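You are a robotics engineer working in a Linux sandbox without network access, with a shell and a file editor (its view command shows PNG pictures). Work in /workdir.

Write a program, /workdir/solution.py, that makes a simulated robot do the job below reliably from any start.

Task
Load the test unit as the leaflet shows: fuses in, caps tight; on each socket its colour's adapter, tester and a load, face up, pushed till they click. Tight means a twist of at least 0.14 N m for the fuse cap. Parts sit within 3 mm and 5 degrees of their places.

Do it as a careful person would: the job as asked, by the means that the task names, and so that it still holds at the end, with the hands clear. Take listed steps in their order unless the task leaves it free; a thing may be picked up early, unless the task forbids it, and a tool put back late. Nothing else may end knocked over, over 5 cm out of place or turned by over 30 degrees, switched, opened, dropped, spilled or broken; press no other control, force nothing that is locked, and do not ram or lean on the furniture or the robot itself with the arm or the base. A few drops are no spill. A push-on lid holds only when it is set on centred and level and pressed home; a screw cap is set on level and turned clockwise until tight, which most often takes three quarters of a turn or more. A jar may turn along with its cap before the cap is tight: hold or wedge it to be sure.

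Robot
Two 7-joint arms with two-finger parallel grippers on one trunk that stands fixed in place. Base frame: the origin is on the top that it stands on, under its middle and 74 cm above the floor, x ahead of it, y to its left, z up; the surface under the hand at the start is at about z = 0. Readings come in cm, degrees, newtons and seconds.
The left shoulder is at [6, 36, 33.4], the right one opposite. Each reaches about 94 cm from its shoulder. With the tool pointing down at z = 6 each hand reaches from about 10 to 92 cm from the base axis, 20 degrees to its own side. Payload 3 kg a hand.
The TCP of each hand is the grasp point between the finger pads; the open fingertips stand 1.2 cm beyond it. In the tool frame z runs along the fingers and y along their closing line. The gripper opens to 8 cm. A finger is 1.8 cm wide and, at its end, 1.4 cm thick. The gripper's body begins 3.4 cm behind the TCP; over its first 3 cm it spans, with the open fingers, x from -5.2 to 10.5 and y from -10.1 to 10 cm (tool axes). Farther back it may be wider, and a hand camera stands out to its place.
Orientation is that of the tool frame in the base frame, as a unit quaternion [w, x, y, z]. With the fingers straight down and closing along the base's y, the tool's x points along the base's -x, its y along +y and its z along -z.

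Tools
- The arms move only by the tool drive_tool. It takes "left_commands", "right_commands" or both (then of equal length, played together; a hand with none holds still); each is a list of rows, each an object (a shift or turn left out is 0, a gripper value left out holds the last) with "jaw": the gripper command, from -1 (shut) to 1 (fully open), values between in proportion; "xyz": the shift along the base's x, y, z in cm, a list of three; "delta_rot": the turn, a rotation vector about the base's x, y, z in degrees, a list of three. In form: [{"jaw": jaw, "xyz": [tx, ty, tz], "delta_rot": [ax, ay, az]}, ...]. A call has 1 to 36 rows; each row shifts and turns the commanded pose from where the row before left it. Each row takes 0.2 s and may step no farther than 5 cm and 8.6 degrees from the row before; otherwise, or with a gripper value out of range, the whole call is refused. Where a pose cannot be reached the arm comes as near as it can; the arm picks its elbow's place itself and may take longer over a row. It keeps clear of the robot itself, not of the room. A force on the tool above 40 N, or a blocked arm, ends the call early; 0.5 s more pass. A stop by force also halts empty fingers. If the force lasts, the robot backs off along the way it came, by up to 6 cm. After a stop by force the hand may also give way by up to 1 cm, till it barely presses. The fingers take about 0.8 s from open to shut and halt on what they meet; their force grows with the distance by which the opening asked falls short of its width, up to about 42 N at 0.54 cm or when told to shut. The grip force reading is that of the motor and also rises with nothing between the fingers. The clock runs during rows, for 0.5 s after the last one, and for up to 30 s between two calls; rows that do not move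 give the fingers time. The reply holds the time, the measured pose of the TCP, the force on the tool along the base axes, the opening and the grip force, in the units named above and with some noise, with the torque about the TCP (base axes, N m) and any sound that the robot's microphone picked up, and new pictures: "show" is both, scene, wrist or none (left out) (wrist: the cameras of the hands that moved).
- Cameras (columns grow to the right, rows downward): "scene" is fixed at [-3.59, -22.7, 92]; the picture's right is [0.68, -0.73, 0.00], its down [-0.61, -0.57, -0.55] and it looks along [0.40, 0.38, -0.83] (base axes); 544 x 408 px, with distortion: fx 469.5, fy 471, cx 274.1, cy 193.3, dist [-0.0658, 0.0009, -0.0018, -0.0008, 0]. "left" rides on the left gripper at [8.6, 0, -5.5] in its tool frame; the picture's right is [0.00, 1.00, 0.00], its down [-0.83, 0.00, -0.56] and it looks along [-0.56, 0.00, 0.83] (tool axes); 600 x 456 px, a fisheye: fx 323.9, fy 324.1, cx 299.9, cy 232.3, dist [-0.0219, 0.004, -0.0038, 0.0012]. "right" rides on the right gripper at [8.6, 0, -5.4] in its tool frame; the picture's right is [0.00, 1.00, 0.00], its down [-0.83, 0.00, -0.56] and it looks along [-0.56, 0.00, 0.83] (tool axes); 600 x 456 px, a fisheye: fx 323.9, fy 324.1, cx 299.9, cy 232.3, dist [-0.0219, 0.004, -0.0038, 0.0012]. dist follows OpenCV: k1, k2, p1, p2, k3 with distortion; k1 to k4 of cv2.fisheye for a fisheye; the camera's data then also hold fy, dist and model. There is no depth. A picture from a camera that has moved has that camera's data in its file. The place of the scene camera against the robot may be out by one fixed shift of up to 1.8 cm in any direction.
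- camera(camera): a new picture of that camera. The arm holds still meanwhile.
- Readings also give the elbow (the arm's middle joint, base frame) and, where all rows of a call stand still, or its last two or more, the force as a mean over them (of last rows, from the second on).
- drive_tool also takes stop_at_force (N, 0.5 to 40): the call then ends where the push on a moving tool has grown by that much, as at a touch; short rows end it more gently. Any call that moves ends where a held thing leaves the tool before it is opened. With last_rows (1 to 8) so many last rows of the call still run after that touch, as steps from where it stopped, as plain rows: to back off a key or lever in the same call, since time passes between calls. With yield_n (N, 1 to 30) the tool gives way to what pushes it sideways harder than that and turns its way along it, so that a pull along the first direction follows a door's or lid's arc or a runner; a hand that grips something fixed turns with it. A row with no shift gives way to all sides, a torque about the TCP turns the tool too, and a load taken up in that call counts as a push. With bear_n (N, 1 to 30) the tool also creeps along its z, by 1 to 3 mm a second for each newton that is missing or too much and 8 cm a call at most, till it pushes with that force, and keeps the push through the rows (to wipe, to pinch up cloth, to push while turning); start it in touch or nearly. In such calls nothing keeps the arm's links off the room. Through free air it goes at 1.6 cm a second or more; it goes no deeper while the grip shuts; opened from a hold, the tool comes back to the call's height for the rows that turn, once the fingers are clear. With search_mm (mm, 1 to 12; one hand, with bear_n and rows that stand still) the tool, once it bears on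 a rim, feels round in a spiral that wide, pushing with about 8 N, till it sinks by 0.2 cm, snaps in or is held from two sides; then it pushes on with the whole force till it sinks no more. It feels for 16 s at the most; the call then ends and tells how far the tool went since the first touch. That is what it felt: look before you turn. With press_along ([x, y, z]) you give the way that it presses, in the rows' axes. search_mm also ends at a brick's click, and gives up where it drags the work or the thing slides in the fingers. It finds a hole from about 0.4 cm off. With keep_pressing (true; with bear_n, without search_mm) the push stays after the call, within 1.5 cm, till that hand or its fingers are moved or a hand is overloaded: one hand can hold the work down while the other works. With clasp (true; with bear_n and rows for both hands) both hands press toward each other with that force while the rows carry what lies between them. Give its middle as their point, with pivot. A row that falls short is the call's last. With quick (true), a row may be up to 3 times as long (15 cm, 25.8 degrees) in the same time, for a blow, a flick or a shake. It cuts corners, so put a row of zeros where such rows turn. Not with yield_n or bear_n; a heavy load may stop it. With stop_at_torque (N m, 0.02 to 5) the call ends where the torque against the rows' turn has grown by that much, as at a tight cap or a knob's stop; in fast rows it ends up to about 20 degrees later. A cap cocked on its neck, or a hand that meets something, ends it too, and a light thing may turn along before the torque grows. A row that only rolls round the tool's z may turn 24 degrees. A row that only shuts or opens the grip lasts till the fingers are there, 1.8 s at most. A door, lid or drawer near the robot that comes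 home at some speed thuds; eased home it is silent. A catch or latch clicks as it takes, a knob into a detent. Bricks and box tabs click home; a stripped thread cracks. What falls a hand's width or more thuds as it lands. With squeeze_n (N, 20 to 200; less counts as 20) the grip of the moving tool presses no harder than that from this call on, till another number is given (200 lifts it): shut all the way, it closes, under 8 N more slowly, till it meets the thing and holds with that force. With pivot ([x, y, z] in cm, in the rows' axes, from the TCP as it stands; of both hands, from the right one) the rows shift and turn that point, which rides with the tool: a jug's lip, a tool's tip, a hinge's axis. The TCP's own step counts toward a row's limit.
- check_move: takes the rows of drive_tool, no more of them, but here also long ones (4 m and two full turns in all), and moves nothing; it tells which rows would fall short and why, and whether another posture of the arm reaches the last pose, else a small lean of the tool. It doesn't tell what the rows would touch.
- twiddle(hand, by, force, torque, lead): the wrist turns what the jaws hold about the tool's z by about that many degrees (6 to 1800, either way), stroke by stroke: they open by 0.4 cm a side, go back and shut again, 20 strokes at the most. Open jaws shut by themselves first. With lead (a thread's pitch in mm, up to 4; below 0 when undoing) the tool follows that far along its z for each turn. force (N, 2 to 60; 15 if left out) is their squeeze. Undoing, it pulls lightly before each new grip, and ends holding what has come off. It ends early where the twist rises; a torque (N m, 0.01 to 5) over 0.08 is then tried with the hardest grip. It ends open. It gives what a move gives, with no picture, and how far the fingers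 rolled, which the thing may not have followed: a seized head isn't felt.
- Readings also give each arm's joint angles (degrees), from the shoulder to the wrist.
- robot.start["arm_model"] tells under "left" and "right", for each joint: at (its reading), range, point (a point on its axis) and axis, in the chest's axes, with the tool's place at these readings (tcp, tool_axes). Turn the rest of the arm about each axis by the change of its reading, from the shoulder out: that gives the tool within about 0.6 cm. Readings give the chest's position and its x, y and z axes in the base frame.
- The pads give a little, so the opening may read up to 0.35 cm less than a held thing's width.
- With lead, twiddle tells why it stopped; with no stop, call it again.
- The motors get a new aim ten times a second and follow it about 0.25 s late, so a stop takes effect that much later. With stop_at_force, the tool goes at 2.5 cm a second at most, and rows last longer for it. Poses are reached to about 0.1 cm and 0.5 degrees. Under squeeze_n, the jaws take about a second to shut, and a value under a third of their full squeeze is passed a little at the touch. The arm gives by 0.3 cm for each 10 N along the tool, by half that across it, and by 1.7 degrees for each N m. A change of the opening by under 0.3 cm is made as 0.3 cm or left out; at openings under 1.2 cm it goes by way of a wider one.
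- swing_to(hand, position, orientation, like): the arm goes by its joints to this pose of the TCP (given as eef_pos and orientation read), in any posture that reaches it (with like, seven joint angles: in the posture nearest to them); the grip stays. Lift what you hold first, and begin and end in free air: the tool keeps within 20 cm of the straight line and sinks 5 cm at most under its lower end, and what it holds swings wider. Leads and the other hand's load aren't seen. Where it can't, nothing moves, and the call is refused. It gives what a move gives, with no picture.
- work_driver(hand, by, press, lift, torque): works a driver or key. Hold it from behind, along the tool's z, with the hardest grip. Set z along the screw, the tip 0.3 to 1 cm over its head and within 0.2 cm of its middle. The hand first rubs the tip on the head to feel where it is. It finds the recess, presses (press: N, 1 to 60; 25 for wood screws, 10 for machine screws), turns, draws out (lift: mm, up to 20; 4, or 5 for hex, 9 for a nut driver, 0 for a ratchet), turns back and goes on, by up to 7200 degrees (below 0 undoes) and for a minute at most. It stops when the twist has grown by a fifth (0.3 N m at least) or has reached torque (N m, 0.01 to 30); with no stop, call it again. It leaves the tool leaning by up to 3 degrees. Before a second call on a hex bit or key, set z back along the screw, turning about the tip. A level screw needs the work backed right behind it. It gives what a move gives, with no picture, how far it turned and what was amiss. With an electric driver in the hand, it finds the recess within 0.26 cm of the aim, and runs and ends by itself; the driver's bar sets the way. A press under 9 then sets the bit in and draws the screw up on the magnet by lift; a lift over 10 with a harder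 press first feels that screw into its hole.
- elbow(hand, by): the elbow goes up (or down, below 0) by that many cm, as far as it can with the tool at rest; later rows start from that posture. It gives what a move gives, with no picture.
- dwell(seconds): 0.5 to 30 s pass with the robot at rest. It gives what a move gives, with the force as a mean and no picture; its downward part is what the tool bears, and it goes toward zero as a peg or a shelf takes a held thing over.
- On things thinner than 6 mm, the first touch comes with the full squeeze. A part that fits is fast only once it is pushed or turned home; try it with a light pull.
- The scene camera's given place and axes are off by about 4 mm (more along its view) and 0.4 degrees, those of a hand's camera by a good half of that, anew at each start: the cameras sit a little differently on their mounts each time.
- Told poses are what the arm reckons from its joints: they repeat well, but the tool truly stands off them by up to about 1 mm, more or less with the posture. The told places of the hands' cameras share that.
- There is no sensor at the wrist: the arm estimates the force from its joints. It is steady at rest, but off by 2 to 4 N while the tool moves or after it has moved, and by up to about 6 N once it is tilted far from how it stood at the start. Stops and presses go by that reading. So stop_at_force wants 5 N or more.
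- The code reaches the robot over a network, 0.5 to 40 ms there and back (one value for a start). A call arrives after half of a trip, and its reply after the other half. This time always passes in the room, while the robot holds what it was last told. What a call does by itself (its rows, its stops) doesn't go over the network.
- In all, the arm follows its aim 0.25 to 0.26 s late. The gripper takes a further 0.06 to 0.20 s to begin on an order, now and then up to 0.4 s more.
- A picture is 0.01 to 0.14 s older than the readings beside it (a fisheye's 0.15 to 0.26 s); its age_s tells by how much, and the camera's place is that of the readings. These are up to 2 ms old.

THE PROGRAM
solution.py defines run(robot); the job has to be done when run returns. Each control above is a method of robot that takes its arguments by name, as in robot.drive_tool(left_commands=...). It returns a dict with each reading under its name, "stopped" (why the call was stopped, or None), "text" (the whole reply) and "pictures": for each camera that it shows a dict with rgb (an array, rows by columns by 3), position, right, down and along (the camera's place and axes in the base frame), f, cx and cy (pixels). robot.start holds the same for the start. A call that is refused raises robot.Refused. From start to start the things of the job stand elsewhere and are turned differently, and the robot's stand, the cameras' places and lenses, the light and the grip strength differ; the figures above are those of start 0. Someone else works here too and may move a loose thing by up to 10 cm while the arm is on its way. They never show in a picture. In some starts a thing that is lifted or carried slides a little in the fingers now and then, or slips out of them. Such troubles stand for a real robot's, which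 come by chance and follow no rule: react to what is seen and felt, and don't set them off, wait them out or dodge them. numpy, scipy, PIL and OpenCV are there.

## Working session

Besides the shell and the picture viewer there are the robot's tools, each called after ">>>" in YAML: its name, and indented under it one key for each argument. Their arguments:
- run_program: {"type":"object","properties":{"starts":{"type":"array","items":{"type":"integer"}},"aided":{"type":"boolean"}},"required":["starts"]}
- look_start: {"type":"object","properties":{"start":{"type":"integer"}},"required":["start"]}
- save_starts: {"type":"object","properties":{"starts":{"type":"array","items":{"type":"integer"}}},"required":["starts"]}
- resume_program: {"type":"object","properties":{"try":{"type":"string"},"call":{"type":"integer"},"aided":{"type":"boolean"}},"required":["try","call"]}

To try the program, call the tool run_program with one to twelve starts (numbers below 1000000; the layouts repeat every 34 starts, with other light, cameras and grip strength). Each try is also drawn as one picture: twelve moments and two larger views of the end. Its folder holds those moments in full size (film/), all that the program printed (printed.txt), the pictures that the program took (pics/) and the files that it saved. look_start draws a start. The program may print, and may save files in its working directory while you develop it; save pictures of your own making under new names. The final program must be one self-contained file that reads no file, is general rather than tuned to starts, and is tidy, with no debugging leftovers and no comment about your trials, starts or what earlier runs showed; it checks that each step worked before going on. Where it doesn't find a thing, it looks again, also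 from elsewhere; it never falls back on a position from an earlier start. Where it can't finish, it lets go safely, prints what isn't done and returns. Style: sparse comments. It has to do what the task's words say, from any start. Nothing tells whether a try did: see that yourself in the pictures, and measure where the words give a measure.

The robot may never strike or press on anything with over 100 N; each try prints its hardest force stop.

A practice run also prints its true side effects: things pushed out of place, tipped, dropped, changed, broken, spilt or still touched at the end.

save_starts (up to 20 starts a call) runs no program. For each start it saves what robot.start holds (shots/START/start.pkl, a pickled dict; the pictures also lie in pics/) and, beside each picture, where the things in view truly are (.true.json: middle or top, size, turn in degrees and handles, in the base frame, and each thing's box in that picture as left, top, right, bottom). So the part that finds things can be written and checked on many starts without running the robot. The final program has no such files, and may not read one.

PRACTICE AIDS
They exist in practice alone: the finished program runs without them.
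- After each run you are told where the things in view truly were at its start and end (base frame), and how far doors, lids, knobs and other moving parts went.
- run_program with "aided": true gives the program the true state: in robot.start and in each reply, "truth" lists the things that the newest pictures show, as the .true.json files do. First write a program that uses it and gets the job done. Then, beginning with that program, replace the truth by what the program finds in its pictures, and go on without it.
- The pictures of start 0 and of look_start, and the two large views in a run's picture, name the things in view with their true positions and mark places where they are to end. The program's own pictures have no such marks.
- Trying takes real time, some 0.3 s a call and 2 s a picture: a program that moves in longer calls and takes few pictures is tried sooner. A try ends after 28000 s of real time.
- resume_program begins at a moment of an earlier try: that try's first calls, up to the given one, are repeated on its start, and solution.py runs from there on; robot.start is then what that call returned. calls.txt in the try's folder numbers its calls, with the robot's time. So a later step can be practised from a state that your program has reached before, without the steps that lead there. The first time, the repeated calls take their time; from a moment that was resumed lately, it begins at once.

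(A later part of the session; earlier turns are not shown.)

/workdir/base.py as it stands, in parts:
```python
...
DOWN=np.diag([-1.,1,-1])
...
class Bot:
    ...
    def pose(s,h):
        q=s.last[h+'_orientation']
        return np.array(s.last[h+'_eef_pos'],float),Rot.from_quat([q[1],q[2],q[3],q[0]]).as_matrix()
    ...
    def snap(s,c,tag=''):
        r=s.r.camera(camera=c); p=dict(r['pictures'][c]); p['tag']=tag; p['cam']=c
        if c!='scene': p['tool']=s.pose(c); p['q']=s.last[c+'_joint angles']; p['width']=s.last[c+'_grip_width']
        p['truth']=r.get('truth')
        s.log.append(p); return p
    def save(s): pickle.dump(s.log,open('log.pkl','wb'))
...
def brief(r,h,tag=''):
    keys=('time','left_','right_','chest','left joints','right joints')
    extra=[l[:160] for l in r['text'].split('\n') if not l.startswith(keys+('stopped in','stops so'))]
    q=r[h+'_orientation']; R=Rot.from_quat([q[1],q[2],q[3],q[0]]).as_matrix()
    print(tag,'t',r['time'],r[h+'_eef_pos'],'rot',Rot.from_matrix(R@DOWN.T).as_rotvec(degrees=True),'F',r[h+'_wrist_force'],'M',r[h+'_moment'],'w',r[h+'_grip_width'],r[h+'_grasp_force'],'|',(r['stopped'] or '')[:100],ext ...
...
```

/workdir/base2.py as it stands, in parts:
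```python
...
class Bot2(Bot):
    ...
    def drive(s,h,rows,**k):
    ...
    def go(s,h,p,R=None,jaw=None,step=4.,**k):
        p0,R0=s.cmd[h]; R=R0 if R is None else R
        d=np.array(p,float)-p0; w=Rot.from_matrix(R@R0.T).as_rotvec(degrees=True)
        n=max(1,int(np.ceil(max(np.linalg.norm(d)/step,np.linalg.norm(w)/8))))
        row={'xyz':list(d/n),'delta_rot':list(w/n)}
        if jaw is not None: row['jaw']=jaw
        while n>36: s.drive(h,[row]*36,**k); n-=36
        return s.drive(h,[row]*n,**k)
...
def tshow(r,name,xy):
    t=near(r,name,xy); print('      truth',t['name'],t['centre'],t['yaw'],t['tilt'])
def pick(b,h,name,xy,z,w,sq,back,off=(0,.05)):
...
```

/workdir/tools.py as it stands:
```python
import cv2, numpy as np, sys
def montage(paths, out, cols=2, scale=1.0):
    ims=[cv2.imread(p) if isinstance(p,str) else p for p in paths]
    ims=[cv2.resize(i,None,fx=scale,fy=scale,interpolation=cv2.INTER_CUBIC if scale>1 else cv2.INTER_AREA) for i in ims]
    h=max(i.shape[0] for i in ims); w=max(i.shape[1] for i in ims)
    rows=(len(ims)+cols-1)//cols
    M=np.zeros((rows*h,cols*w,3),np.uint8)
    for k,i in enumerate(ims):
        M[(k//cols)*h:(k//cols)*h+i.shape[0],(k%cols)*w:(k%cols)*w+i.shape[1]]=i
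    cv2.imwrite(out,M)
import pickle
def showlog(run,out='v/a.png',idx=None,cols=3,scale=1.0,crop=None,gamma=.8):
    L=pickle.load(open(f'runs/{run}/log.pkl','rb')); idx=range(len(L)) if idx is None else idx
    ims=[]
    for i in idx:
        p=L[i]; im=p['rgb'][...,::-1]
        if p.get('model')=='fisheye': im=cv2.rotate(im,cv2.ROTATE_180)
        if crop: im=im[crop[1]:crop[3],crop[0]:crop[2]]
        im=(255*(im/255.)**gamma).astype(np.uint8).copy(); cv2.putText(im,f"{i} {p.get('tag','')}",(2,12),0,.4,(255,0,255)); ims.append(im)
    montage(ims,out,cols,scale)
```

```bash
cd /workdir && cut -c1-200 runs/019_start0/printed.txt;  python3 -c "
from tools import *
showlog('019_start0',cols=3,scale=.9)"; cat runs/019_start0/calls.txt | tail -5 | tr '\n' ';'
```

```text
at t 81.8 [21.37, 1.4, 1.41] rot [-0.23  0.11 -0.92] F [-0.2, -0.2, 0.4] M [-0.1, 0.05, 0.06] w 4.18 0.0 |  []
shut t 82.9 [21.38, 1.4, 1.41] rot [-0.11  0.11 -0.92] F [-0.2, -0.4, 0.3] M [-0.09, 0.06, 0.05] w 2.3 42.0 |  []
      truth usb tester [22.1, 1.4, 0.8] -91.0 90
 t 84.6 [21.38, 1.41, 13.04] rot [ 0.23  0.34 -1.03] F [-1.0, -0.4, -0.8] M [0.07, -0.04, -0.16] w 2.33 42.3 |  []
      truth usb tester [22.1, 1.4, 12.4] -91.0 90
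low t 89.9 [35.05, 23.93, 3.78] rot [-0.11  0.11  0.23] F [-0.1, -0.7, 0.6] M [0.01, -0.12, 0.05] w 2.33 41.5 |  []
      truth usb tester [35.7, 24.0, 3.2] -90.0 90
0 0 [35.31, 23.9, 3.8]  t 92.7 [36.14, 23.8, 3.76] rot [-0.11  0.23 -0.11] F [-2.0, -1.5, 0.5] M [0.08, -0.15, 0.01] w 2.33 41.9 | stopped in row 7 (left hand): the force on the tool changed by as muc
0.1 0 [35.32, 23.98, 3.8]  t 96.0 [36.03, 23.94, 3.77] rot [-0.11  0.23  0.  ] F [-2.3, 0.1, 0.6] M [-0.2, -0.19, -0.03] w 2.33 42.0 | stopped in row 7 (left hand): the force on the tool changed by as
0.2 0 [35.29, 24.08, 3.79]  t 99.5 [36.04, 24.06, 3.77] rot [0.   0.23 0.  ] F [-1.8, 0.6, 0.8] M [-0.23, -0.12, -0.16] w 2.33 42.5 | stopped in row 7 (left hand): the force on the tool changed by as 
0.3 0 [35.3, 24.21, 3.79]  t 102.9 [36.04, 24.16, 3.77] rot [0.   0.46 0.  ] F [-1.8, -0.6, -0.2] M [-0.08, -0.21, 0.07] w 2.33 41.9 | stopped in row 7 (left hand): the force on the tool changed by as
0.4 0 [35.29, 24.3, 3.78]  t 106.3 [36.05, 24.26, 3.74] rot [ 0.11  0.46 -0.11] F [-1.3, 0.5, -0.7] M [-0.22, -0.08, 0.11] w 2.33 42.2 | stopped in row 7 (left hand): the force on the tool changed by 
-0.1 0 [35.25, 23.77, 3.77]  t 109.7 [36.43, 23.77, 3.79] rot [-0.34  0.34 -0.11] F [-6.4, 0.9, 3.7] M [-0.16, -0.19, 0.1] w 2.33 41.9 |  []
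-0.2 0 [35.33, 23.63, 3.79]  t 113.1 [36.11, 23.7, 3.76] rot [-0.34  0.23 -0.11] F [-2.4, -0.4, 0.5] M [-0.01, -0.07, 0.06] w 2.33 41.6 | stopped in row 7 (left hand): the force on the tool changed by
-0.3 0 [35.3, 23.51, 3.83]  t 116.5 [36.05, 23.61, 3.77] rot [-0.34  0.23 -0.11] F [-1.4, 1.5, 0.3] M [-0.16, -0.18, 0.03] w 2.33 41.5 | stopped in row 7 (left hand): the force on the tool changed by 
-0.4 0 [35.33, 23.49, 3.77]  t 120.0 [36.03, 23.47, 3.76] rot [-0.34  0.23 -0.11] F [-2.0, -0.6, 0.4] M [0.01, -0.08, -0.01] w 2.33 42.3 | stopped in row 7 (left hand): the force on the tool changed b
0 0.1 [35.31, 23.87, 3.96]  t 123.3 [36.4, 23.81, 3.83] rot [-0.34  0.46 -0.34] F [-7.1, -1.4, -0.6] M [-0.22, -0.15, -0.04] w 2.33 42.3 |  []
0 0.2 [35.37, 23.87, 4.06]  t 126.7 [36.03, 23.87, 4.03] rot [0.   0.34 0.  ] F [-1.9, -1.9, 0.5] M [0.09, -0.14, -0.08] w 2.33 41.9 | stopped in row 7 (left hand): the force on the tool changed by as
0 0.3 [35.26, 23.89, 4.1]  t 130.1 [36.03, 23.85, 4.04] rot [0.   0.34 0.  ] F [-1.7, -0.7, 0.0] M [-0.05, -0.21, 0.0] w 2.33 41.6 | stopped in row 7 (left hand): the force on the tool changed by as m
0 0.4 [35.29, 23.9, 4.18]  t 133.4 [36.02, 23.86, 4.14] rot [0.   0.34 0.  ] F [-2.0, -1.2, 0.5] M [-0.08, -0.15, 0.0] w 2.33 41.3 | stopped in row 7 (left hand): the force on the tool changed by as m
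0 -0.1 [35.31, 23.84, 3.68]  t 136.9 [36.03, 23.93, 3.73] rot [ 0.    0.34 -0.11] F [-0.4, -1.7, 0.7] M [0.02, 0.01, -0.12] w 2.33 42.1 | stopped in row 7 (left hand): the force on the tool changed by
0 -0.2 [35.35, 23.85, 3.6]  t 140.3 [36.08, 23.81, 3.63] rot [ 0.    0.34 -0.11] F [-1.8, -0.3, 0.6] M [-0.07, -0.05, -0.08] w 2.33 41.2 | stopped in row 7 (left hand): the force on the tool changed b
0 -0.3 [35.33, 23.83, 3.53]  t 143.6 [36.02, 23.85, 3.56] rot [ 0.    0.23 -0.11] F [-1.5, 0.6, 2.0] M [-0.09, -0.16, 0.06] w 2.3 42.1 | stopped in row 7 (left hand): the force on the tool changed by 
0 -0.4 [35.32, 23.88, 3.45]  t 147.1 [36.0, 23.88, 3.34] rot [ 0.    0.34 -0.11] F [-0.9, -0.4, 0.2] M [0.0, -0.01, 0.19] w 2.3 41.8 | stopped in row 7 (left hand): the force on the tool changed by as
      truth usb tester [36.0, 23.9, 3.2] -90.0 90
push t 149.7 [35.47, 23.83, 3.77] rot [ 0.    0.34 -0.11] F [-0.4, 0.8, 0.0] M [-0.2, -0.15, 0.07] w 2.3 41.8 |  []
      truth usb tester [36.1, 23.9, 3.2] -90.0 90
push t 150.8 [35.7, 23.83, 3.77] rot [ 0.    0.34 -0.11] F [0.1, 0.6, 0.0] M [-0.17, -0.02, 0.16] w 2.3 41.6 |  []
      truth usb tester [36.4, 23.9, 3.2] -90.0 90
push t 151.9 [35.94, 23.9, 3.76] rot [ 0.    0.34 -0.11] F [0.1, 0.6, 0.1] M [-0.26, 0.0, 0.12] w 2.3 41.9 |  []
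      truth usb tester [36.6, 23.9, 3.2] -90.0 90
push t 153.1 [36.06, 23.89, 3.82] rot [ 0.    0.46 -0.11] F [-1.9, 0.3, -0.1] M [-0.24, 0.17, 0.09] w 2.3 41.6 |  []
      truth usb tester [36.7, 23.9, 3.2] -90.0 90
push t 154.2 [36.19, 23.83, 3.78] rot [ 0.    0.46 -0.11] F [-2.9, 0.9, 0.6] M [-0.28, 0.18, 0.09] w 2.3 42.2 |  []
      truth usb tester [36.8, 23.8, 3.2] -90.0 90
push t 155.3 [36.33, 23.84, 3.76] rot [ 0.    0.46 -0.23] F [-5.8, -0.4, 0.2] M [-0.24, 0.16, 0.02] w 2.3 41.9 |  []
      truth usb tester [37.0, 23.9, 3.2] -90.0 90
push t 156.4 [36.45, 23.8, 3.72] rot [ 0.    0.46 -0.23] F [-7.1, 0.3, 1.5] M [-0.32, 0.06, 0.01] w 2.3 41.9 |  []
      truth usb tester [37.1, 23.8, 3.1] -90.0 90
push t 157.6 [36.55, 23.83, 3.73] rot [ 0.    0.57 -0.46] F [-11.3, -1.0, 1.1] M [-0.33, 0.05, -0.08] w 2.3 42.1 |  []
      truth usb tester [37.2, 23.9, 3.2] -90.0 90
push t 158.7 [36.59, 23.82, 3.75] rot [ 0.    0.69 -0.46] F [-14.0, -1.4, 1.5] M [-0.29, 0.03, -0.03] w 2.3 41.7 |  []
      truth usb tester [37.3, 23.8, 3.1] -90.0 90
push t 159.8 [36.97, 23.84, 3.78] rot [ 0.    0.46 -0.34] F [-9.8, -1.9, 0.9] M [-0.21, -0.08, -0.09] w 2.3 42.0 |  ['heard: snap']
      truth usb tester [37.6, 23.9, 3.2] -90.0 90
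push t 160.9 [37.01, 23.84, 3.76] rot [ 0.    0.46 -0.46] F [-15.2, -2.9, 2.3] M [-0.19, -0.16, -0.07] w 2.3 41.3 |  []
      truth usb tester [37.7, 23.8, 3.2] -90.0 90
push t 162.1 [37.02, 23.82, 3.77] rot [ 0.11  0.57 -0.46] F [-20.0, -3.0, 4.2] M [-0.14, -0.23, -0.08] w 2.3 42.0 |  []
      truth usb tester [37.7, 23.8, 3.2] -90.0 90
push t 163.2 [37.04, 23.8, 3.79] rot [ 0.23  0.8  -0.34] F [-26.8, -2.4, 4.6] M [-0.14, -0.21, -0.05] w 2.3 41.9 |  []
      truth usb tester [37.7, 23.8, 3.2] -90.0 90
      truth usb tester [37.7, 23.8, 3.2] -90.0 90
      truth usb tester [37.7, 23.8, 3.2] -90.0 90
146 163.2 s camera;147 163.2 s camera;148 165.0 s drive_tool;149 166.2 s drive_tool;150 166.2 s camera;
```

View /workdir/v/a.png

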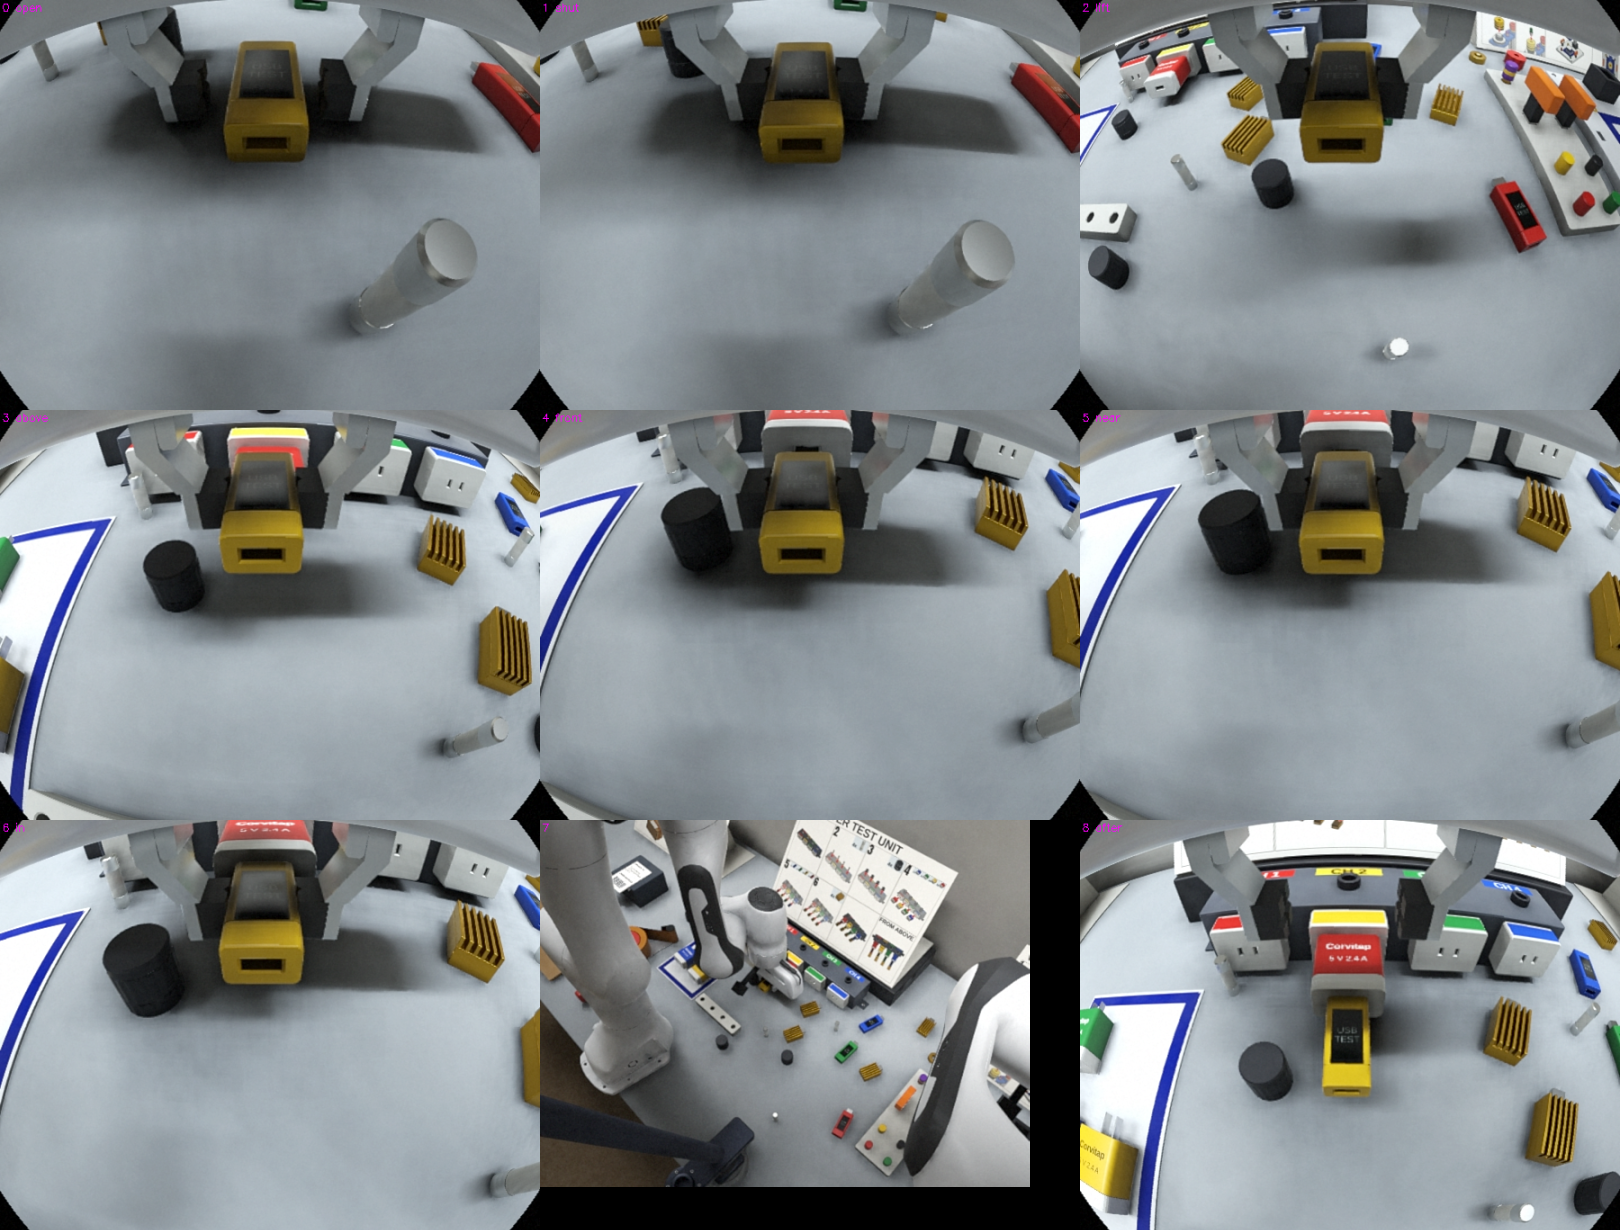

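```bash
cd /workdir && grep -n . runs/019_start0/calls.txt | sed -n 70,82p | tr '\n' ';'; cat > solution.py <<'E'
import sys,os; sys.path.insert(0,'/workdir')
from base2 import *
def run(robot):
    b=Bot2(robot); h='left'; name='usb tester'
    y=23.75;z=3.8
    print(b.pose(h))
    for dy,dz in [(0,0),(.2,0),(-.25,0),(0,.25),(0,-.25),(.25,.25),(-.25,-.25),(.35,-.1)]:
        b.go(h,[35,y+dy,z+dz],DOWN); b.go(h,[35.8,y+dy,z+dz]); r0=b.last
        r=b.drive(h,[{}]*2,bear_n=9,search_mm=5,press_along=[1,0,0]); print(dy,dz,r0['left_eef_pos'],end=' '); brief(r,h,''); tshow(r,name,(36,y))
        print([l for l in r['text'].split('\n') if not l.startswith(('left_','right_','chest','time'))], [k for k in r if not k.startswith(('left_','right_','chest'))])
        b.go(h,np.r_[35,b.pose(h)[0][1:]])
    b.save()
E
```

```text
70:70 82.9 s drive_tool;71:71 83.0 s camera;72:72 84.6 s drive_tool;73:73 84.6 s camera;74:74 85.8 s drive_tool;75:75 87.5 s drive_tool;76:76 88.8 s drive_tool;77:77 88.8 s camera;78:78 89.9 s drive_tool;79:79 89.9 s camera;80:80 90.6 s drive_tool;81:81 92.7 s drive_tool;82:82 93.4 s drive_tool;
```

>>> resume_program:
  try: "019_start0"
  call: 78
  aided: true

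```text
start 0: the program ran to its end; ended at 185 s after 32 calls; force stops 0; side effects: rack tester yellow is still touched; picture: runs/020_start0/film.png
truly, at the start (base frame, cm): cartridge fuse middle [43.7, 33.0, 1.9], turned 73.0 degrees; cartridge fuse middle [39.8, 3.7, 1.9], turned 166.0 degrees; cartridge fuse middle [36.3, 21.1, 1.9], turned -79.0 degrees; cartridge fuse middle [14.0, -1.0, 1.9], turned -179.0 degrees; power adapter middle [38.0, 39.8, 1.6], turned -85.0 degrees; usb tester middle [23.4, -12.2, 0.8], turned -78.0 degrees; load resistor middle [32.0, 10.0, 1.0], turned -114.0 degrees; fuse cap middle [18.2, 20.8, 1.4], turned -49.0 degrees; power adapter middle [28.6, 40.0, 1.6], turned -94.0 degrees; usb tester middle [22.1, 1.3, 0.8], turned -91.0 degrees; load resistor middle [37.0, -9.4, 1.0], turned -114.0 degrees; fuse cap middle [43.2, 20.6, 1.4], turned -102.0 degrees; power adapter middle [38.4, 47.0, 1.6], turned -87.0 degrees; usb tester middle [37.1, -2.0, 0.8], turned -93.0 degrees; load resistor middle [39.8, 11.8, 1.0], turned -117.0 degrees; fuse cap middle [38.9, 58.0, 1.4], turned 112.0 degrees
truly, at the end (base frame, cm): cartridge fuse middle [43.7, 33.0, 1.9], turned 73.0 degrees; cartridge fuse middle [39.8, 3.7, 1.9], turned 166.0 degrees; cartridge fuse middle [27.0, 15.0, 1.9], turned -79.0 degrees; cartridge fuse middle [14.0, -1.0, 1.9], turned -179.0 degrees; power adapter middle [43.3, 23.8, 3.2], turned -90.0 degrees; usb tester middle [23.4, -12.2, 0.8], turned -78.0 degrees; load resistor middle [32.0, 10.0, 1.0], turned -114.0 degrees; fuse cap middle [18.2, 20.8, 1.4], turned -49.0 degrees; power adapter middle [28.6, 40.0, 1.6], turned -94.0 degrees; usb tester middle [35.7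, 23.8, 3.2], turned -90.0 degrees; load resistor middle [37.0, -9.4, 1.0], turned -114.0 degrees; fuse cap middle [26.0, 6.9, 1.4], turned -104.0 degrees; power adapter middle [38.4, 47.0, 1.6], turned -87.0 degrees; usb tester middle [37.1, -2.0, 0.8], turned -93.0 degrees; load resistor middle [39.8, 11.8, 1.0], turned -117.0 degrees; power adapter middle [29.3, 46.8, 1.6], turned -94.0 degrees
 [280.0, -140.0]", 'the left tool went since the first touch: [0.54, -0.21, -0.13]', 'stops so far: 1, the hardest at 40 N', 'stopped in row 2 (left hand): it sank and bears again, or is held from two sides; the commanded pose is now the measured one'] ['stopped', 'text', 'time', "left joints allow a turn about the tool's z of", 'the left tool went since the first touch', 'stops so far', 'stopped in row 2 (left hand)', 'truth', 'pictures']
  !! ['stopped in row 2 (left hand): it sank and bears again, or is held from two sides; the commanded pose is now the measured one'] [36.52 23.98  3.87] cmd [36.52 23.98  3.87]
-0.25 -0.25 [35.8, 23.51, 3.57]  t 176.1 [36.52, 23.98, 3.87] rot [-0.57  0.69 -1.49] F [-2.1, -3.1, -0.8] M [0.13, -0.05, -0.04] w 2.3 41.7 | stopped in row 2 (left hand): it sank and bears again, or is held from two sides; the commanded pose ['the left tool went since the first touch: [0.49, 0.51, 0.36]']
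      truth usb tester [37.2, 24.0, 3.3] -91.0 89
["left joints allow a turn about the tool's z of: [280.0, -140.0]", 'the left tool went since the first touch: [0.49, 0.51, 0.36]', 'stops so far: 1, the hardest at 40 N', 'stopped in row 2 (left hand): it sank and bears again, or is held from two sides; the commanded pose is now the measured one'] ['stopped', 'text', 'time', "left joints allow a turn about the tool's z of", 'the left tool went since the first touch', 'stops so far', 'stopped in row 2 (left hand)', 'truth', 'pictures']
  !! ['stopped in row 2 (left hand): it sank and bears again, or is held from two sides; the commanded pose is now the measured one'] [36.52 23.78  3.79] cmd [36.52 23.78  3.79]
0.35 -0.1 [35.83, 24.15, 3.73]  t 184.1 [36.52, 23.78, 3.79] rot [-0.11  0.23 -0.11] F [-0.8, -1.1, 0.0] M [-0.08, -0.05, 0.07] w 2.3 42.2 | stopped in row 2 (left hand): it sank and bears again, or is held from two sides; the commanded pose ['the left tool went since the first touch: [0.51, -0.37, 0.14]']
      truth usb tester [37.2, 23.8, 3.2] -90.0 89
["left joints allow a turn about the tool's z of: [280.0, -140.0]", 'the left tool went since the first touch: [0.51, -0.37, 0.14]', 'stops so far: 1, the hardest at 40 N', 'stopped in row 2 (left hand): it sank and bears again, or is held from two sides; the commanded pose is now the measured one'] ['stopped', 'text', 'time', "left joints allow a turn about the tool's z of", 'the left tool went since the first touch', 'stops so far', 'stopped in row 2 (left hand)', 'truth', 'pictures']
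```

```bash
cd /workdir && cut -c1-500 runs/020_start0/printed.txt
```

```text
(array([35.04, 23.92,  3.8 ]), array([[-1., -0., -0.],
       [-0.,  1., -0.],
       [ 0., -0., -1.]]))
0 0 [35.88, 23.72, 3.77]  t 108.6 [36.57, 23.53, 3.82] rot [0.   0.34 0.11] F [-8.5, 5.5, 2.3] M [0.04, -0.02, 0.33] w 2.3 41.7 |  ['the left tool went since the first touch: [0.33, -0.2, 0.03]']
      truth usb tester [37.2, 23.6, 3.2] -90.0 89
["left joints allow a turn about the tool's z of: [280.0, -140.0]", 'the left tool went since the first touch: [0.33, -0.2, 0.03]', 'stops so far: 1, the hardest at 40 N'] ['stopped', 'text', 'time', "left joints allow a turn about the tool's z of", 'the left tool went since the first touch', 'stops so far', 'truth', 'pictures']
  !! ['stopped in row 2 (left hand): it sank and bears again, or is held from two sides; the commanded pose is now the measured one'] [36.5  23.96  3.97] cmd [36.5  23.96  3.97]
0.2 0 [36.03, 23.76, 3.73]  t 119.0 [36.5, 23.96, 3.97] rot [-0.23  0.34 -1.26] F [-3.2, -1.4, 0.6] M [0.09, -0.21, -0.12] w 2.3 41.7 | stopped in row 2 (left hand): it sank and bears again, or is held from two sides; the commanded pose ['the left tool went since the first touch: [0.22, 0.15, 0.28]']
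      truth usb tester [37.2, 24.0, 3.4] -91.0 89
["left joints allow a turn about the tool's z of: [280.0, -140.0]", 'the left tool went since the first touch: [0.22, 0.15, 0.28]', 'stops so far: 1, the hardest at 40 N', 'stopped in row 2 (left hand): it sank and bears again, or is held from two sides; the commanded pose is now the measured one'] ['stopped', 'text', 'time', "left joints allow a turn about the tool's z of", 'the left tool went since the first touch', 'stops so far', 'stopped in row 2 (left hand)', 'truth', 'pictures']
  !! ['stopped in row 2 (left hand): it sank and bears again, or is held from two sides; the commanded pose is now the measured one'] [36.54 23.76  3.84] cmd [36.54 23.76  3.84]
-0.25 0 [35.85, 23.5, 3.79]  t 126.2 [36.54, 23.76, 3.84] rot [ 0.11  0.34 -0.11] F [-0.6, 0.0, 0.5] M [-0.17, -0.1, -0.03] w 2.3 42.7 | stopped in row 2 (left hand): it sank and bears again, or is held from two sides; the commanded pose ['the left tool went since the first touch: [0.56, 0.27, 0.12]']
      truth usb tester [37.2, 23.8, 3.2] -90.0 89
["left joints allow a turn about the tool's z of: [280.0, -140.0]", 'the left tool went since the first touch: [0.56, 0.27, 0.12]', 'stops so far: 1, the hardest at 40 N', 'stopped in row 2 (left hand): it sank and bears again, or is held from two sides; the commanded pose is now the measured one'] ['stopped', 'text', 'time', "left joints allow a turn about the tool's z of", 'the left tool went since the first touch', 'stops so far', 'stopped in row 2 (left hand)', 'truth', 'pictures']
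  !! ['stopped in row 2 (left hand): it sank and bears again, or is held from two sides; the commanded pose is now the measured one'] [36.53 23.9   4.03] cmd [36.53 23.9   4.03]
0 0.25 [35.79, 23.7, 4.04]  t 138.2 [36.53, 23.9, 4.03] rot [-1.03  1.15 -0.8 ] F [-2.2, -0.4, -0.7] M [-0.15, -0.04, -0.06] w 2.3 41.4 | stopped in row 2 (left hand): it sank and bears again, or is held from two sides; the commanded pose ['the left tool went since the first touch: [0.5, 0.23, -0.01]']
      truth usb tester [37.2, 23.9, 3.4] -91.0 88
["left joints allow a turn about the tool's z of: [280.0, -140.0]", 'the left tool went since the first touch: [0.5, 0.23, -0.01]', 'stops so far: 1, the hardest at 40 N', 'stopped in row 2 (left hand): it sank and bears again, or is held from two sides; the commanded pose is now the measured one'] ['stopped', 'text', 'time', "left joints allow a turn about the tool's z of", 'the left tool went since the first touch', 'stops so far', 'stopped in row 2 (left hand)', 'truth', 'pictures']
  !! ['stopped in row 2 (left hand): it sank and bears again, or is held from two sides; the commanded pose is now the measured one'] [36.5  23.52  3.93] cmd [36.5  23.52  3.93]
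0 -0.25 [35.79, 23.75, 3.6]  t 154.9 [36.5, 23.52, 3.93] rot [-0.8   0.8   1.37] F [-1.7, 1.3, 0.0] M [0.12, 0.03, 0.0] w 2.3 41.6 | stopped in row 2 (left hand): it sank and bears again, or is held from two sides; the commanded pose ['the left tool went since the first touch: [0.51, -0.26, 0.47]']
      truth usb tester [37.1, 23.6, 3.3] -89.0 89
["left joints allow a turn about the tool's z of: [280.0, -140.0]", 'the left tool went since the first touch: [0.51, -0.26, 0.47]', 'stops so far: 1, the hardest at 40 N', 'stopped in row 2 (left hand): it sank and bears again, or is held from two sides; the commanded pose is now the measured one'] ['stopped', 'text', 'time', "left joints allow a turn about the tool's z of", 'the left tool went since the first touch', 'stops so far', 'stopped in row 2 (left hand)', 'truth', 'pictures']
  !! ['stopped in row 2 (left hand): it sank and bears again, or is held from two sides; the commanded pose is now the measured one'] [36.54 23.79  3.86] cmd [36.54 23.79  3.86]
0.25 0.25 [35.83, 23.97, 4.12]  t 161.1 [36.54, 23.79, 3.86] rot [ 0.11  0.46 -0.34] F [-1.8, -1.1, -0.2] M [-0.01, -0.08, 0.08] w 2.3 42.2 | stopped in row 2 (left hand): it sank and bears again, or is held from two sides; the commanded pose ['the left tool went since the first touch: [0.54, -0.21, -0.13]']
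      truth usb tester [37.2, 23.8, 3.2] -90.0 89
["left joints allow a turn about the tool's z of: [280.0, -140.0]", 'the left tool went since the first touch: [0.54, -0.21, -0.13]', 'stops so far: 1, the hardest at 40 N', 'stopped in row 2 (left hand): it sank and bears again, or is held from two sides; the commanded pose is now the measured one'] ['stopped', 'text', 'time', "left joints allow a turn about the tool's z of", 'the left tool went since the first touch', 'stops so far', 'stopped in row 2 (left hand)', 'truth', 'pictures']
  !! ['stopped in row 2 (left hand): it sank and bears again, or is held from two sides; the commanded pose is now the measured one'] [36.52 23.98  3.87] cmd [36.52 23.98  3.87]
-0.25 -0.25 [35.8, 23.51, 3.57]  t 176.1 [36.52, 23.98, 3.87] rot [-0.57  0.69 -1.49] F [-2.1, -3.1, -0.8] M [0.13, -0.05, -0.04] w 2.3 41.7 | stopped in row 2 (left hand): it sank and bears again, or is held from two sides; the commanded pose ['the left tool went since the first touch: [0.49, 0.51, 0.36]']
      truth usb tester [37.2, 24.0, 3.3] -91.0 89
["left joints allow a turn about the tool's z of: [280.0, -140.0]", 'the left tool went since the first touch: [0.49, 0.51, 0.36]', 'stops so far: 1, the hardest at 40 N', 'stopped in row 2 (left hand): it sank and bears again, or is held from two sides; the commanded pose is now the measured one'] ['stopped', 'text', 'time', "left joints allow a turn about the tool's z of", 'the left tool went since the first touch', 'stops so far', 'stopped in row 2 (left hand)', 'truth', 'pictures']
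  !! ['stopped in row 2 (left hand): it sank and bears again, or is held from two sides; the commanded pose is now the measured one'] [36.52 23.78  3.79] cmd [36.52 23.78  3.79]
0.35 -0.1 [35.83, 24.15, 3.73]  t 184.1 [36.52, 23.78, 3.79] rot [-0.11  0.23 -0.11] F [-0.8, -1.1, 0.0] M [-0.08, -0.05, 0.07] w 2.3 42.2 | stopped in row 2 (left hand): it sank and bears again, or is held from two sides; the commanded pose ['the left tool went since the first touch: [0.51, -0.37, 0.14]']
      truth usb tester [37.2, 23.8, 3.2] -90.0 89
["left joints allow a turn about the tool's z of: [280.0, -140.0]", 'the left tool went since the first touch: [0.51, -0.37, 0.14]', 'stops so far: 1, the hardest at 40 N', 'stopped in row 2 (left hand): it sank and bears again, or is held from two sides; the commanded pose is now the measured one'] ['stopped', 'text', 'time', "left joints allow a turn about the tool's z of", 'the left tool went since the first touch', 'stops so far', 'stopped in row 2 (left hand)', 'truth', 'pictures']
```

```bash
cd /workdir && cat > solution.py <<'E'
import sys,os; sys.path.insert(0,'/workdir')
from base2 import *
def run(robot):
    b=Bot2(robot); h='left'
    b.go(h,[36,15,13])
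    name='load resistor'
    pick(b,h,name,(32,10),1.4,4.6,200,.8)
    y=23.75+.02; z=4.
    b.go(h,[30.5,y,13],DOWN);b.go(h,[30.5,y,7],DOWN); b.snap(h,'above')
    brief(b.go(h,[30.5,y,z],DOWN),h,'low'); tshow(b.last,name,(31,y)); b.snap(h,'front')
    r=b.go(h,[31.7,y,z],stop_at_force=9,step=.2); brief(r,h,''); tshow(b.last,name,(31,y))
    if r['left_eef_pos'][0]<31.3:
        r=b.drive(h,[{}]*2,bear_n=9,search_mm=5,press_along=[1,0,0]); brief(r,h,''); tshow(r,name,(31,y))
    for i in range(18):
        r=b.drive(h,[{'xyz':[.2,0,0]},{},{}]); brief(r,h,'push'); tshow(r,name,(31,y)); print(r.get('heard'))
        if r['stopped'] or r['left_wrist_force'][0]<-25: break
    b.snap(h,'in'); b.snap('scene')
    p=b.pose(h)[0]
    b.go(h,p)
    for i in range(14):
        r=b.drive(h,[{'xyz':[-.1,0,0]},{},{}]); brief(r,h,'pull'); tshow(r,name,(31,y)); tshow(r,'usb tester',(37,y));tshow(r,'power adapter',(43,y))
    b.save()
E
```

```text
(no output)
```

>>> resume_program:
  try: "019_start0"
  call: 149
  aided: true

```text
start 0: the program ran to its end; ended at 219 s after 38 calls; force stops 0; side effects: rack load0 is still touched; picture: runs/021_start0/film.png
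truly, at the start (base frame, cm): cartridge fuse middle [43.7, 33.0, 1.9], turned 73.0 degrees; cartridge fuse middle [39.8, 3.7, 1.9], turned 166.0 degrees; cartridge fuse middle [36.3, 21.1, 1.9], turned -79.0 degrees; cartridge fuse middle [14.0, -1.0, 1.9], turned -179.0 degrees; power adapter middle [38.0, 39.8, 1.6], turned -85.0 degrees; usb tester middle [23.4, -12.2, 0.8], turned -78.0 degrees; load resistor middle [32.0, 10.0, 1.0], turned -114.0 degrees; fuse cap middle [18.2, 20.8, 1.4], turned -49.0 degrees; power adapter middle [28.6, 40.0, 1.6], turned -94.0 degrees; usb tester middle [22.1, 1.3, 0.8], turned -91.0 degrees; load resistor middle [37.0, -9.4, 1.0], turned -114.0 degrees; fuse cap middle [43.2, 20.6, 1.4], turned -102.0 degrees; power adapter middle [38.4, 47.0, 1.6], turned -87.0 degrees; usb tester middle [37.1, -2.0, 0.8], turned -93.0 degrees; load resistor middle [39.8, 11.8, 1.0], turned -117.0 degrees; fuse cap middle [38.9, 58.0, 1.4], turned 112.0 degrees
truly, at the end (base frame, cm): cartridge fuse middle [43.7, 33.0, 1.9], turned 73.0 degrees; cartridge fuse middle [39.8, 3.7, 1.9], turned 166.0 degrees; cartridge fuse middle [27.0, 15.0, 1.9], turned -79.0 degrees; cartridge fuse middle [14.0, -1.0, 1.9], turned -179.0 degrees; power adapter middle [43.3, 23.8, 3.2], turned -90.0 degrees; usb tester middle [23.4, -12.2, 0.8], turned -78.0 degrees; load resistor middle [30.6, 23.5, 3.9], turned -90.0 degrees; fuse cap middle [18.2, 20.8, 1.4], turned -49.0 degrees; power adapter middle [28.6, 40.0, 1.6], turned -94.0 degrees; usb tester middle [37.6, 23.7, 3.2], turned -89.0 degrees; load resistor middle [37.0, -9.4, 1.0], turned -114.0 degrees; fuse cap middle [26.0, 6.9, 1.4], turned -104.0 degrees; power adapter middle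 [38.4, 47.0, 1.6], turned -87.0 degrees; usb tester middle [37.1, -2.0, 0.8], turned -93.0 degrees; load resistor middle [39.8, 11.8, 1.0], turned -117.0 degrees; fuse cap middle [38.9, 58.0, 1.4], turned 112.0 degrees
truth power adapter [43.3, 23.8, 3.2] -90.0 90
pull t 210.4 [30.59, 23.39, 4.27] rot [ 0.11  0.23 -0.11] F [0.6, -0.2, -0.3] M [-0.02, 0.06, 0.08] w 2.76 41.9 |  []
      truth load resistor [31.4, 23.4, 4.0] -90.0 90
      truth usb tester [37.6, 23.7, 3.3] -89.0 89
      truth power adapter [43.3, 23.8, 3.2] -90.0 90
pull t 211.6 [30.52, 23.41, 4.25] rot [ 0.11  0.23 -0.11] F [0.3, -0.3, 0.7] M [0.02, 0.01, 0.1] w 2.76 42.2 |  []
      truth load resistor [31.3, 23.4, 3.9] -90.0 90
      truth usb tester [37.6, 23.7, 3.3] -89.0 89
      truth power adapter [43.3, 23.8, 3.2] -90.0 90
pull t 212.7 [30.34, 23.39, 4.25] rot [ 0.11  0.23 -0.11] F [0.4, -0.2, 0.4] M [0.03, 0.06, 0.04] w 2.76 42.2 |  []
      truth load resistor [31.1, 23.4, 3.9] -90.0 90
      truth usb tester [37.6, 23.7, 3.2] -89.0 89
      truth power adapter [43.3, 23.8, 3.2] -90.0 90
pull t 213.8 [30.34, 23.39, 4.25] rot [ 0.11  0.23 -0.11] F [0.4, -0.1, 0.4] M [0.03, 0.07, 0.05] w 2.76 41.7 |  []
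      truth load resistor [31.1, 23.4, 3.9] -90.0 90
      truth usb tester [37.6, 23.7, 3.2] -89.0 89
      truth power adapter [43.3, 23.8, 3.2] -90.0 90
pull t 214.9 [30.23, 23.39, 4.23] rot [ 0.11  0.23 -0.11] F [0.6, 0.1, 0.4] M [0.0, 0.11, 0.04] w 2.76 42.4 |  []
      truth load resistor [31.0, 23.4, 3.9] -90.0 90
      truth usb tester [37.6, 23.7, 3.2] -89.0 89
      truth power adapter [43.3, 23.8, 3.2] -90.0 90
pull t 216.1 [30.13, 23.41, 4.27] rot [ 0.11  0.23 -0.11] F [0.1, -0.3, 0.7] M [-0.04, 0.02, -0.01] w 2.76 42.3 |  []
      truth load resistor [30.9, 23.4, 4.0] -90.0 90
      truth usb tester [37.6, 23.7, 3.2] -89.0 89
      truth power adapter [43.3, 23.8, 3.2] -90.0 90
pull t 217.2 [29.98, 23.43, 4.27] rot [ 0.11  0.23 -0.11] F [0.2, 0.0, 0.4] M [-0.06, 0.02, 0.03] w 2.76 42.0 |  []
      truth load resistor [30.8, 23.5, 4.0] -90.0 90
      truth usb tester [37.6, 23.7, 3.2] -89.0 89
      truth power adapter [43.3, 23.8, 3.2] -90.0 90
pull t 218.3 [29.91, 23.36, 4.27] rot [ 0.11  0.23 -0.11] F [-0.6, -0.2, 0.1] M [-0.04, -0.02, 0.03] w 2.76 42.0 |  []
      truth load resistor [30.7, 23.4, 3.9] -90.0 90
      truth usb tester [37.6, 23.7, 3.2] -89.0 89
      truth power adapter [43.3, 23.8, 3.2] -90.0 90
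pull t 219.4 [29.83, 23.41, 4.27] rot [ 0.11  0.23 -0.11] F [-0.4, 0.1, 0.0] M [-0.07, -0.08, 0.1] w 2.76 41.8 |  []
      truth load resistor [30.6, 23.5, 3.9] -90.0 90
      truth usb tester [37.6, 23.7, 3.2] -89.0 89
      truth power adapter [43.3, 23.8, 3.2] -90.0 90
```

```bash
cd /workdir && cut -c1-200 runs/021_start0/printed.txt | grep -v None | head -70;  python3 -c "
from tools import *
showlog('021_start0',cols=3,scale=.9)"
```

```text
at t 174.1 [31.28, 10.32, 1.38] rot [  0.     0.   -24.13] F [-0.4, -1.0, 0.0] M [-0.01, -0.04, 0.12] w 4.61 0.0 |  []
shut t 175.7 [31.28, 10.32, 1.37] rot [  0.     0.   -24.13] F [-0.2, -1.1, 0.2] M [0.01, -0.03, 0.11] w 2.74 42.1 |  []
      truth load resistor [32.0, 10.0, 1.0] -114.0 90
 t 177.2 [31.24, 10.29, 12.96] rot [  0.     0.12 -24.24] F [-0.5, -0.1, -1.1] M [-0.02, -0.13, 0.03] w 2.74 42.0 |  []
      truth load resistor [31.9, 10.0, 12.6] -114.0 90
low t 180.7 [30.5, 23.73, 4.0] rot [ 0.11  0.23 -0.11] F [0.0, -0.2, 0.6] M [0.02, -0.01, 0.1] w 2.74 41.7 |  []
      truth load resistor [31.3, 23.8, 3.7] -90.0 90
 t 182.3 [31.01, 23.75, 3.9] rot [ 0.11  0.23 -0.11] F [-0.9, -0.8, -0.9] M [-0.05, 0.02, 0.0] w 2.74 42.2 | stopped in row 5 (left hand): the force on the tool changed by as much as was asked; the co
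      truth load resistor [31.8, 23.8, 3.6] -90.0 90
 t 199.4 [30.98, 23.52, 4.37] rot [0.23 0.34 0.11] F [-8.7, 2.5, -1.4] M [-0.11, 0.1, 0.04] w 2.74 41.6 |  ['the left tool went since the first touch: [-0.04, -0.2, 0.41]']
      truth load resistor [31.7, 23.6, 4.0] -90.0 90
push t 200.5 [30.98, 23.51, 4.39] rot [0.23 0.46 0.11] F [-13.0, 2.9, -0.8] M [-0.11, 0.15, 0.07] w 2.74 41.6 |  []
      truth load resistor [31.8, 23.6, 4.0] -90.0 90
push t 201.7 [31.0, 23.46, 4.34] rot [0.23 0.69 0.11] F [-19.4, 3.9, -0.6] M [-0.18, 0.15, 0.16] w 2.76 41.4 |  []
      truth load resistor [31.8, 23.5, 4.0] -90.0 89
push t 202.8 [31.02, 23.53, 4.23] rot [0.11 0.92 0.23] F [-26.0, 4.0, -0.9] M [-0.17, 0.12, 0.3] w 2.76 41.4 |  []
      truth load resistor [31.8, 23.6, 3.9] -90.0 89
pull t 204.8 [31.0, 23.41, 4.26] rot [ 0.11  0.23 -0.11] F [-3.2, 1.5, -1.0] M [-0.25, 0.03, 0.08] w 2.76 42.2 |  []
      truth load resistor [31.8, 23.4, 4.0] -90.0 90
      truth usb tester [37.7, 23.7, 3.3] -89.0 88
      truth power adapter [43.3, 23.7, 3.2] -90.0 90
pull t 205.9 [31.0, 23.4, 4.25] rot [ 0.11  0.23 -0.11] F [-0.5, 0.8, -0.7] M [-0.23, 0.02, 0.04] w 2.76 42.0 |  []
      truth load resistor [31.8, 23.4, 3.9] -90.0 90
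      truth usb tester [37.6, 23.7, 3.3] -89.0 88
      truth power adapter [43.3, 23.7, 3.2] -90.0 90
pull t 207.0 [30.92, 23.42, 4.25] rot [ 0.11  0.23 -0.11] F [0.0, 0.5, -0.7] M [-0.18, -0.03, 0.05] w 2.76 42.4 |  []
      truth load resistor [31.7, 23.5, 3.9] -90.0 90
      truth usb tester [37.6, 23.7, 3.3] -89.0 88
      truth power adapter [43.3, 23.7, 3.2] -90.0 90
pull t 208.2 [30.76, 23.42, 4.25] rot [ 0.11  0.23 -0.11] F [0.0, 0.0, -0.4] M [-0.09, 0.0, 0.04] w 2.76 42.1 |  []
      truth load resistor [31.5, 23.5, 3.9] -90.0 90
      truth usb tester [37.6, 23.7, 3.3] -89.0 88
      truth power adapter [43.3, 23.7, 3.2] -90.0 90
pull t 209.3 [30.71, 23.38, 4.3] rot [ 0.11  0.23 -0.11] F [0.4, 0.3, 0.0] M [-0.12, 0.07, 0.04] w 2.76 42.5 |  []
      truth load resistor [31.5, 23.4, 4.0] -90.0 90
      truth usb tester [37.6, 23.7, 3.3] -89.0 88
      truth power adapter [43.3, 23.8, 3.2] -90.0 90
pull t 210.4 [30.59, 23.39, 4.27] rot [ 0.11  0.23 -0.11] F [0.6, -0.2, -0.3] M [-0.02, 0.06, 0.08] w 2.76 41.9 |  []
      truth load resistor [31.4, 23.4, 4.0] -90.0 90
      truth usb tester [37.6, 23.7, 3.3] -89.0 89
      truth power adapter [43.3, 23.8, 3.2] -90.0 90
pull t 211.6 [30.52, 23.41, 4.25] rot [ 0.11  0.23 -0.11] F [0.3, -0.3, 0.7] M [0.02, 0.01, 0.1] w 2.76 42.2 |  []
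      truth load resistor [31.3, 23.4, 3.9] -90.0 90
      truth usb tester [37.6, 23.7, 3.3] -89.0 89
      truth power adapter [43.3, 23.8, 3.2] -90.0 90
pull t 212.7 [30.34, 23.39, 4.25] rot [ 0.11  0.23 -0.11] F [0.4, -0.2, 0.4] M [0.03, 0.06, 0.04] w 2.76 42.2 |  []
      truth load resistor [31.1, 23.4, 3.9] -90.0 90
      truth usb tester [37.6, 23.7, 3.2] -89.0 89
      truth power adapter [43.3, 23.8, 3.2] -90.0 90
pull t 213.8 [30.34, 23.39, 4.25] rot [ 0.11  0.23 -0.11] F [0.4, -0.1, 0.4] M [0.03, 0.07, 0.05] w 2.76 41.7 |  []
      truth load resistor [31.1, 23.4, 3.9] -90.0 90
      truth usb tester [37.6, 23.7, 3.2] -89.0 89
      truth power adapter [43.3, 23.8, 3.2] -90.0 90
pull t 214.9 [30.23, 23.39, 4.23] rot [ 0.11  0.23 -0.11] F [0.6, 0.1, 0.4] M [0.0, 0.11, 0.04] w 2.76 42.4 |  []
      truth load resistor [31.0, 23.4, 3.9] -90.0 90
      truth usb tester [37.6, 23.7, 3.2] -89.0 89
      truth power adapter [43.3, 23.8, 3.2] -90.0 90
pull t 216.1 [30.13, 23.41, 4.27] rot [ 0.11  0.23 -0.11] F [0.1, -0.3, 0.7] M [-0.04, 0.02, -0.01] w 2.76 42.3 |  []
      truth load resistor [30.9, 23.4, 4.0] -90.0 90
      truth usb tester [37.6, 23.7, 3.2] -89.0 89
      truth power adapter [43.3, 23.8, 3.2] -90.0 90
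pull t 217.2 [29.98, 23.43, 4.27] rot [ 0.11  0.23 -0.11] F [0.2, 0.0, 0.4] M [-0.06, 0.02, 0.03] w 2.76 42.0 |  []
      truth load resistor [30.8, 23.5, 4.0] -90.0 90
      truth usb tester [37.6, 23.7, 3.2] -89.0 89
      truth power adapter [43.3, 23.8, 3.2] -90.0 90
pull t 218.3 [29.91, 23.36, 4.27] rot [ 0.11  0.23 -0.11] F [-0.6, -0.2, 0.1] M [-0.04, -0.02, 0.03] w 2.76 42.0 |  []
      truth load resistor [30.7, 23.4, 3.9] -90.0 90
      truth usb tester [37.6, 23.7, 3.2] -89.0 89
      truth power adapter [43.3, 23.8, 3.2] -90.0 90
pull t 219.4 [29.83, 23.41, 4.27] rot [ 0.11  0.23 -0.11] F [-0.4, 0.1, 0.0] M [-0.07, -0.08, 0.1] w 2.76 41.8 |  []
```

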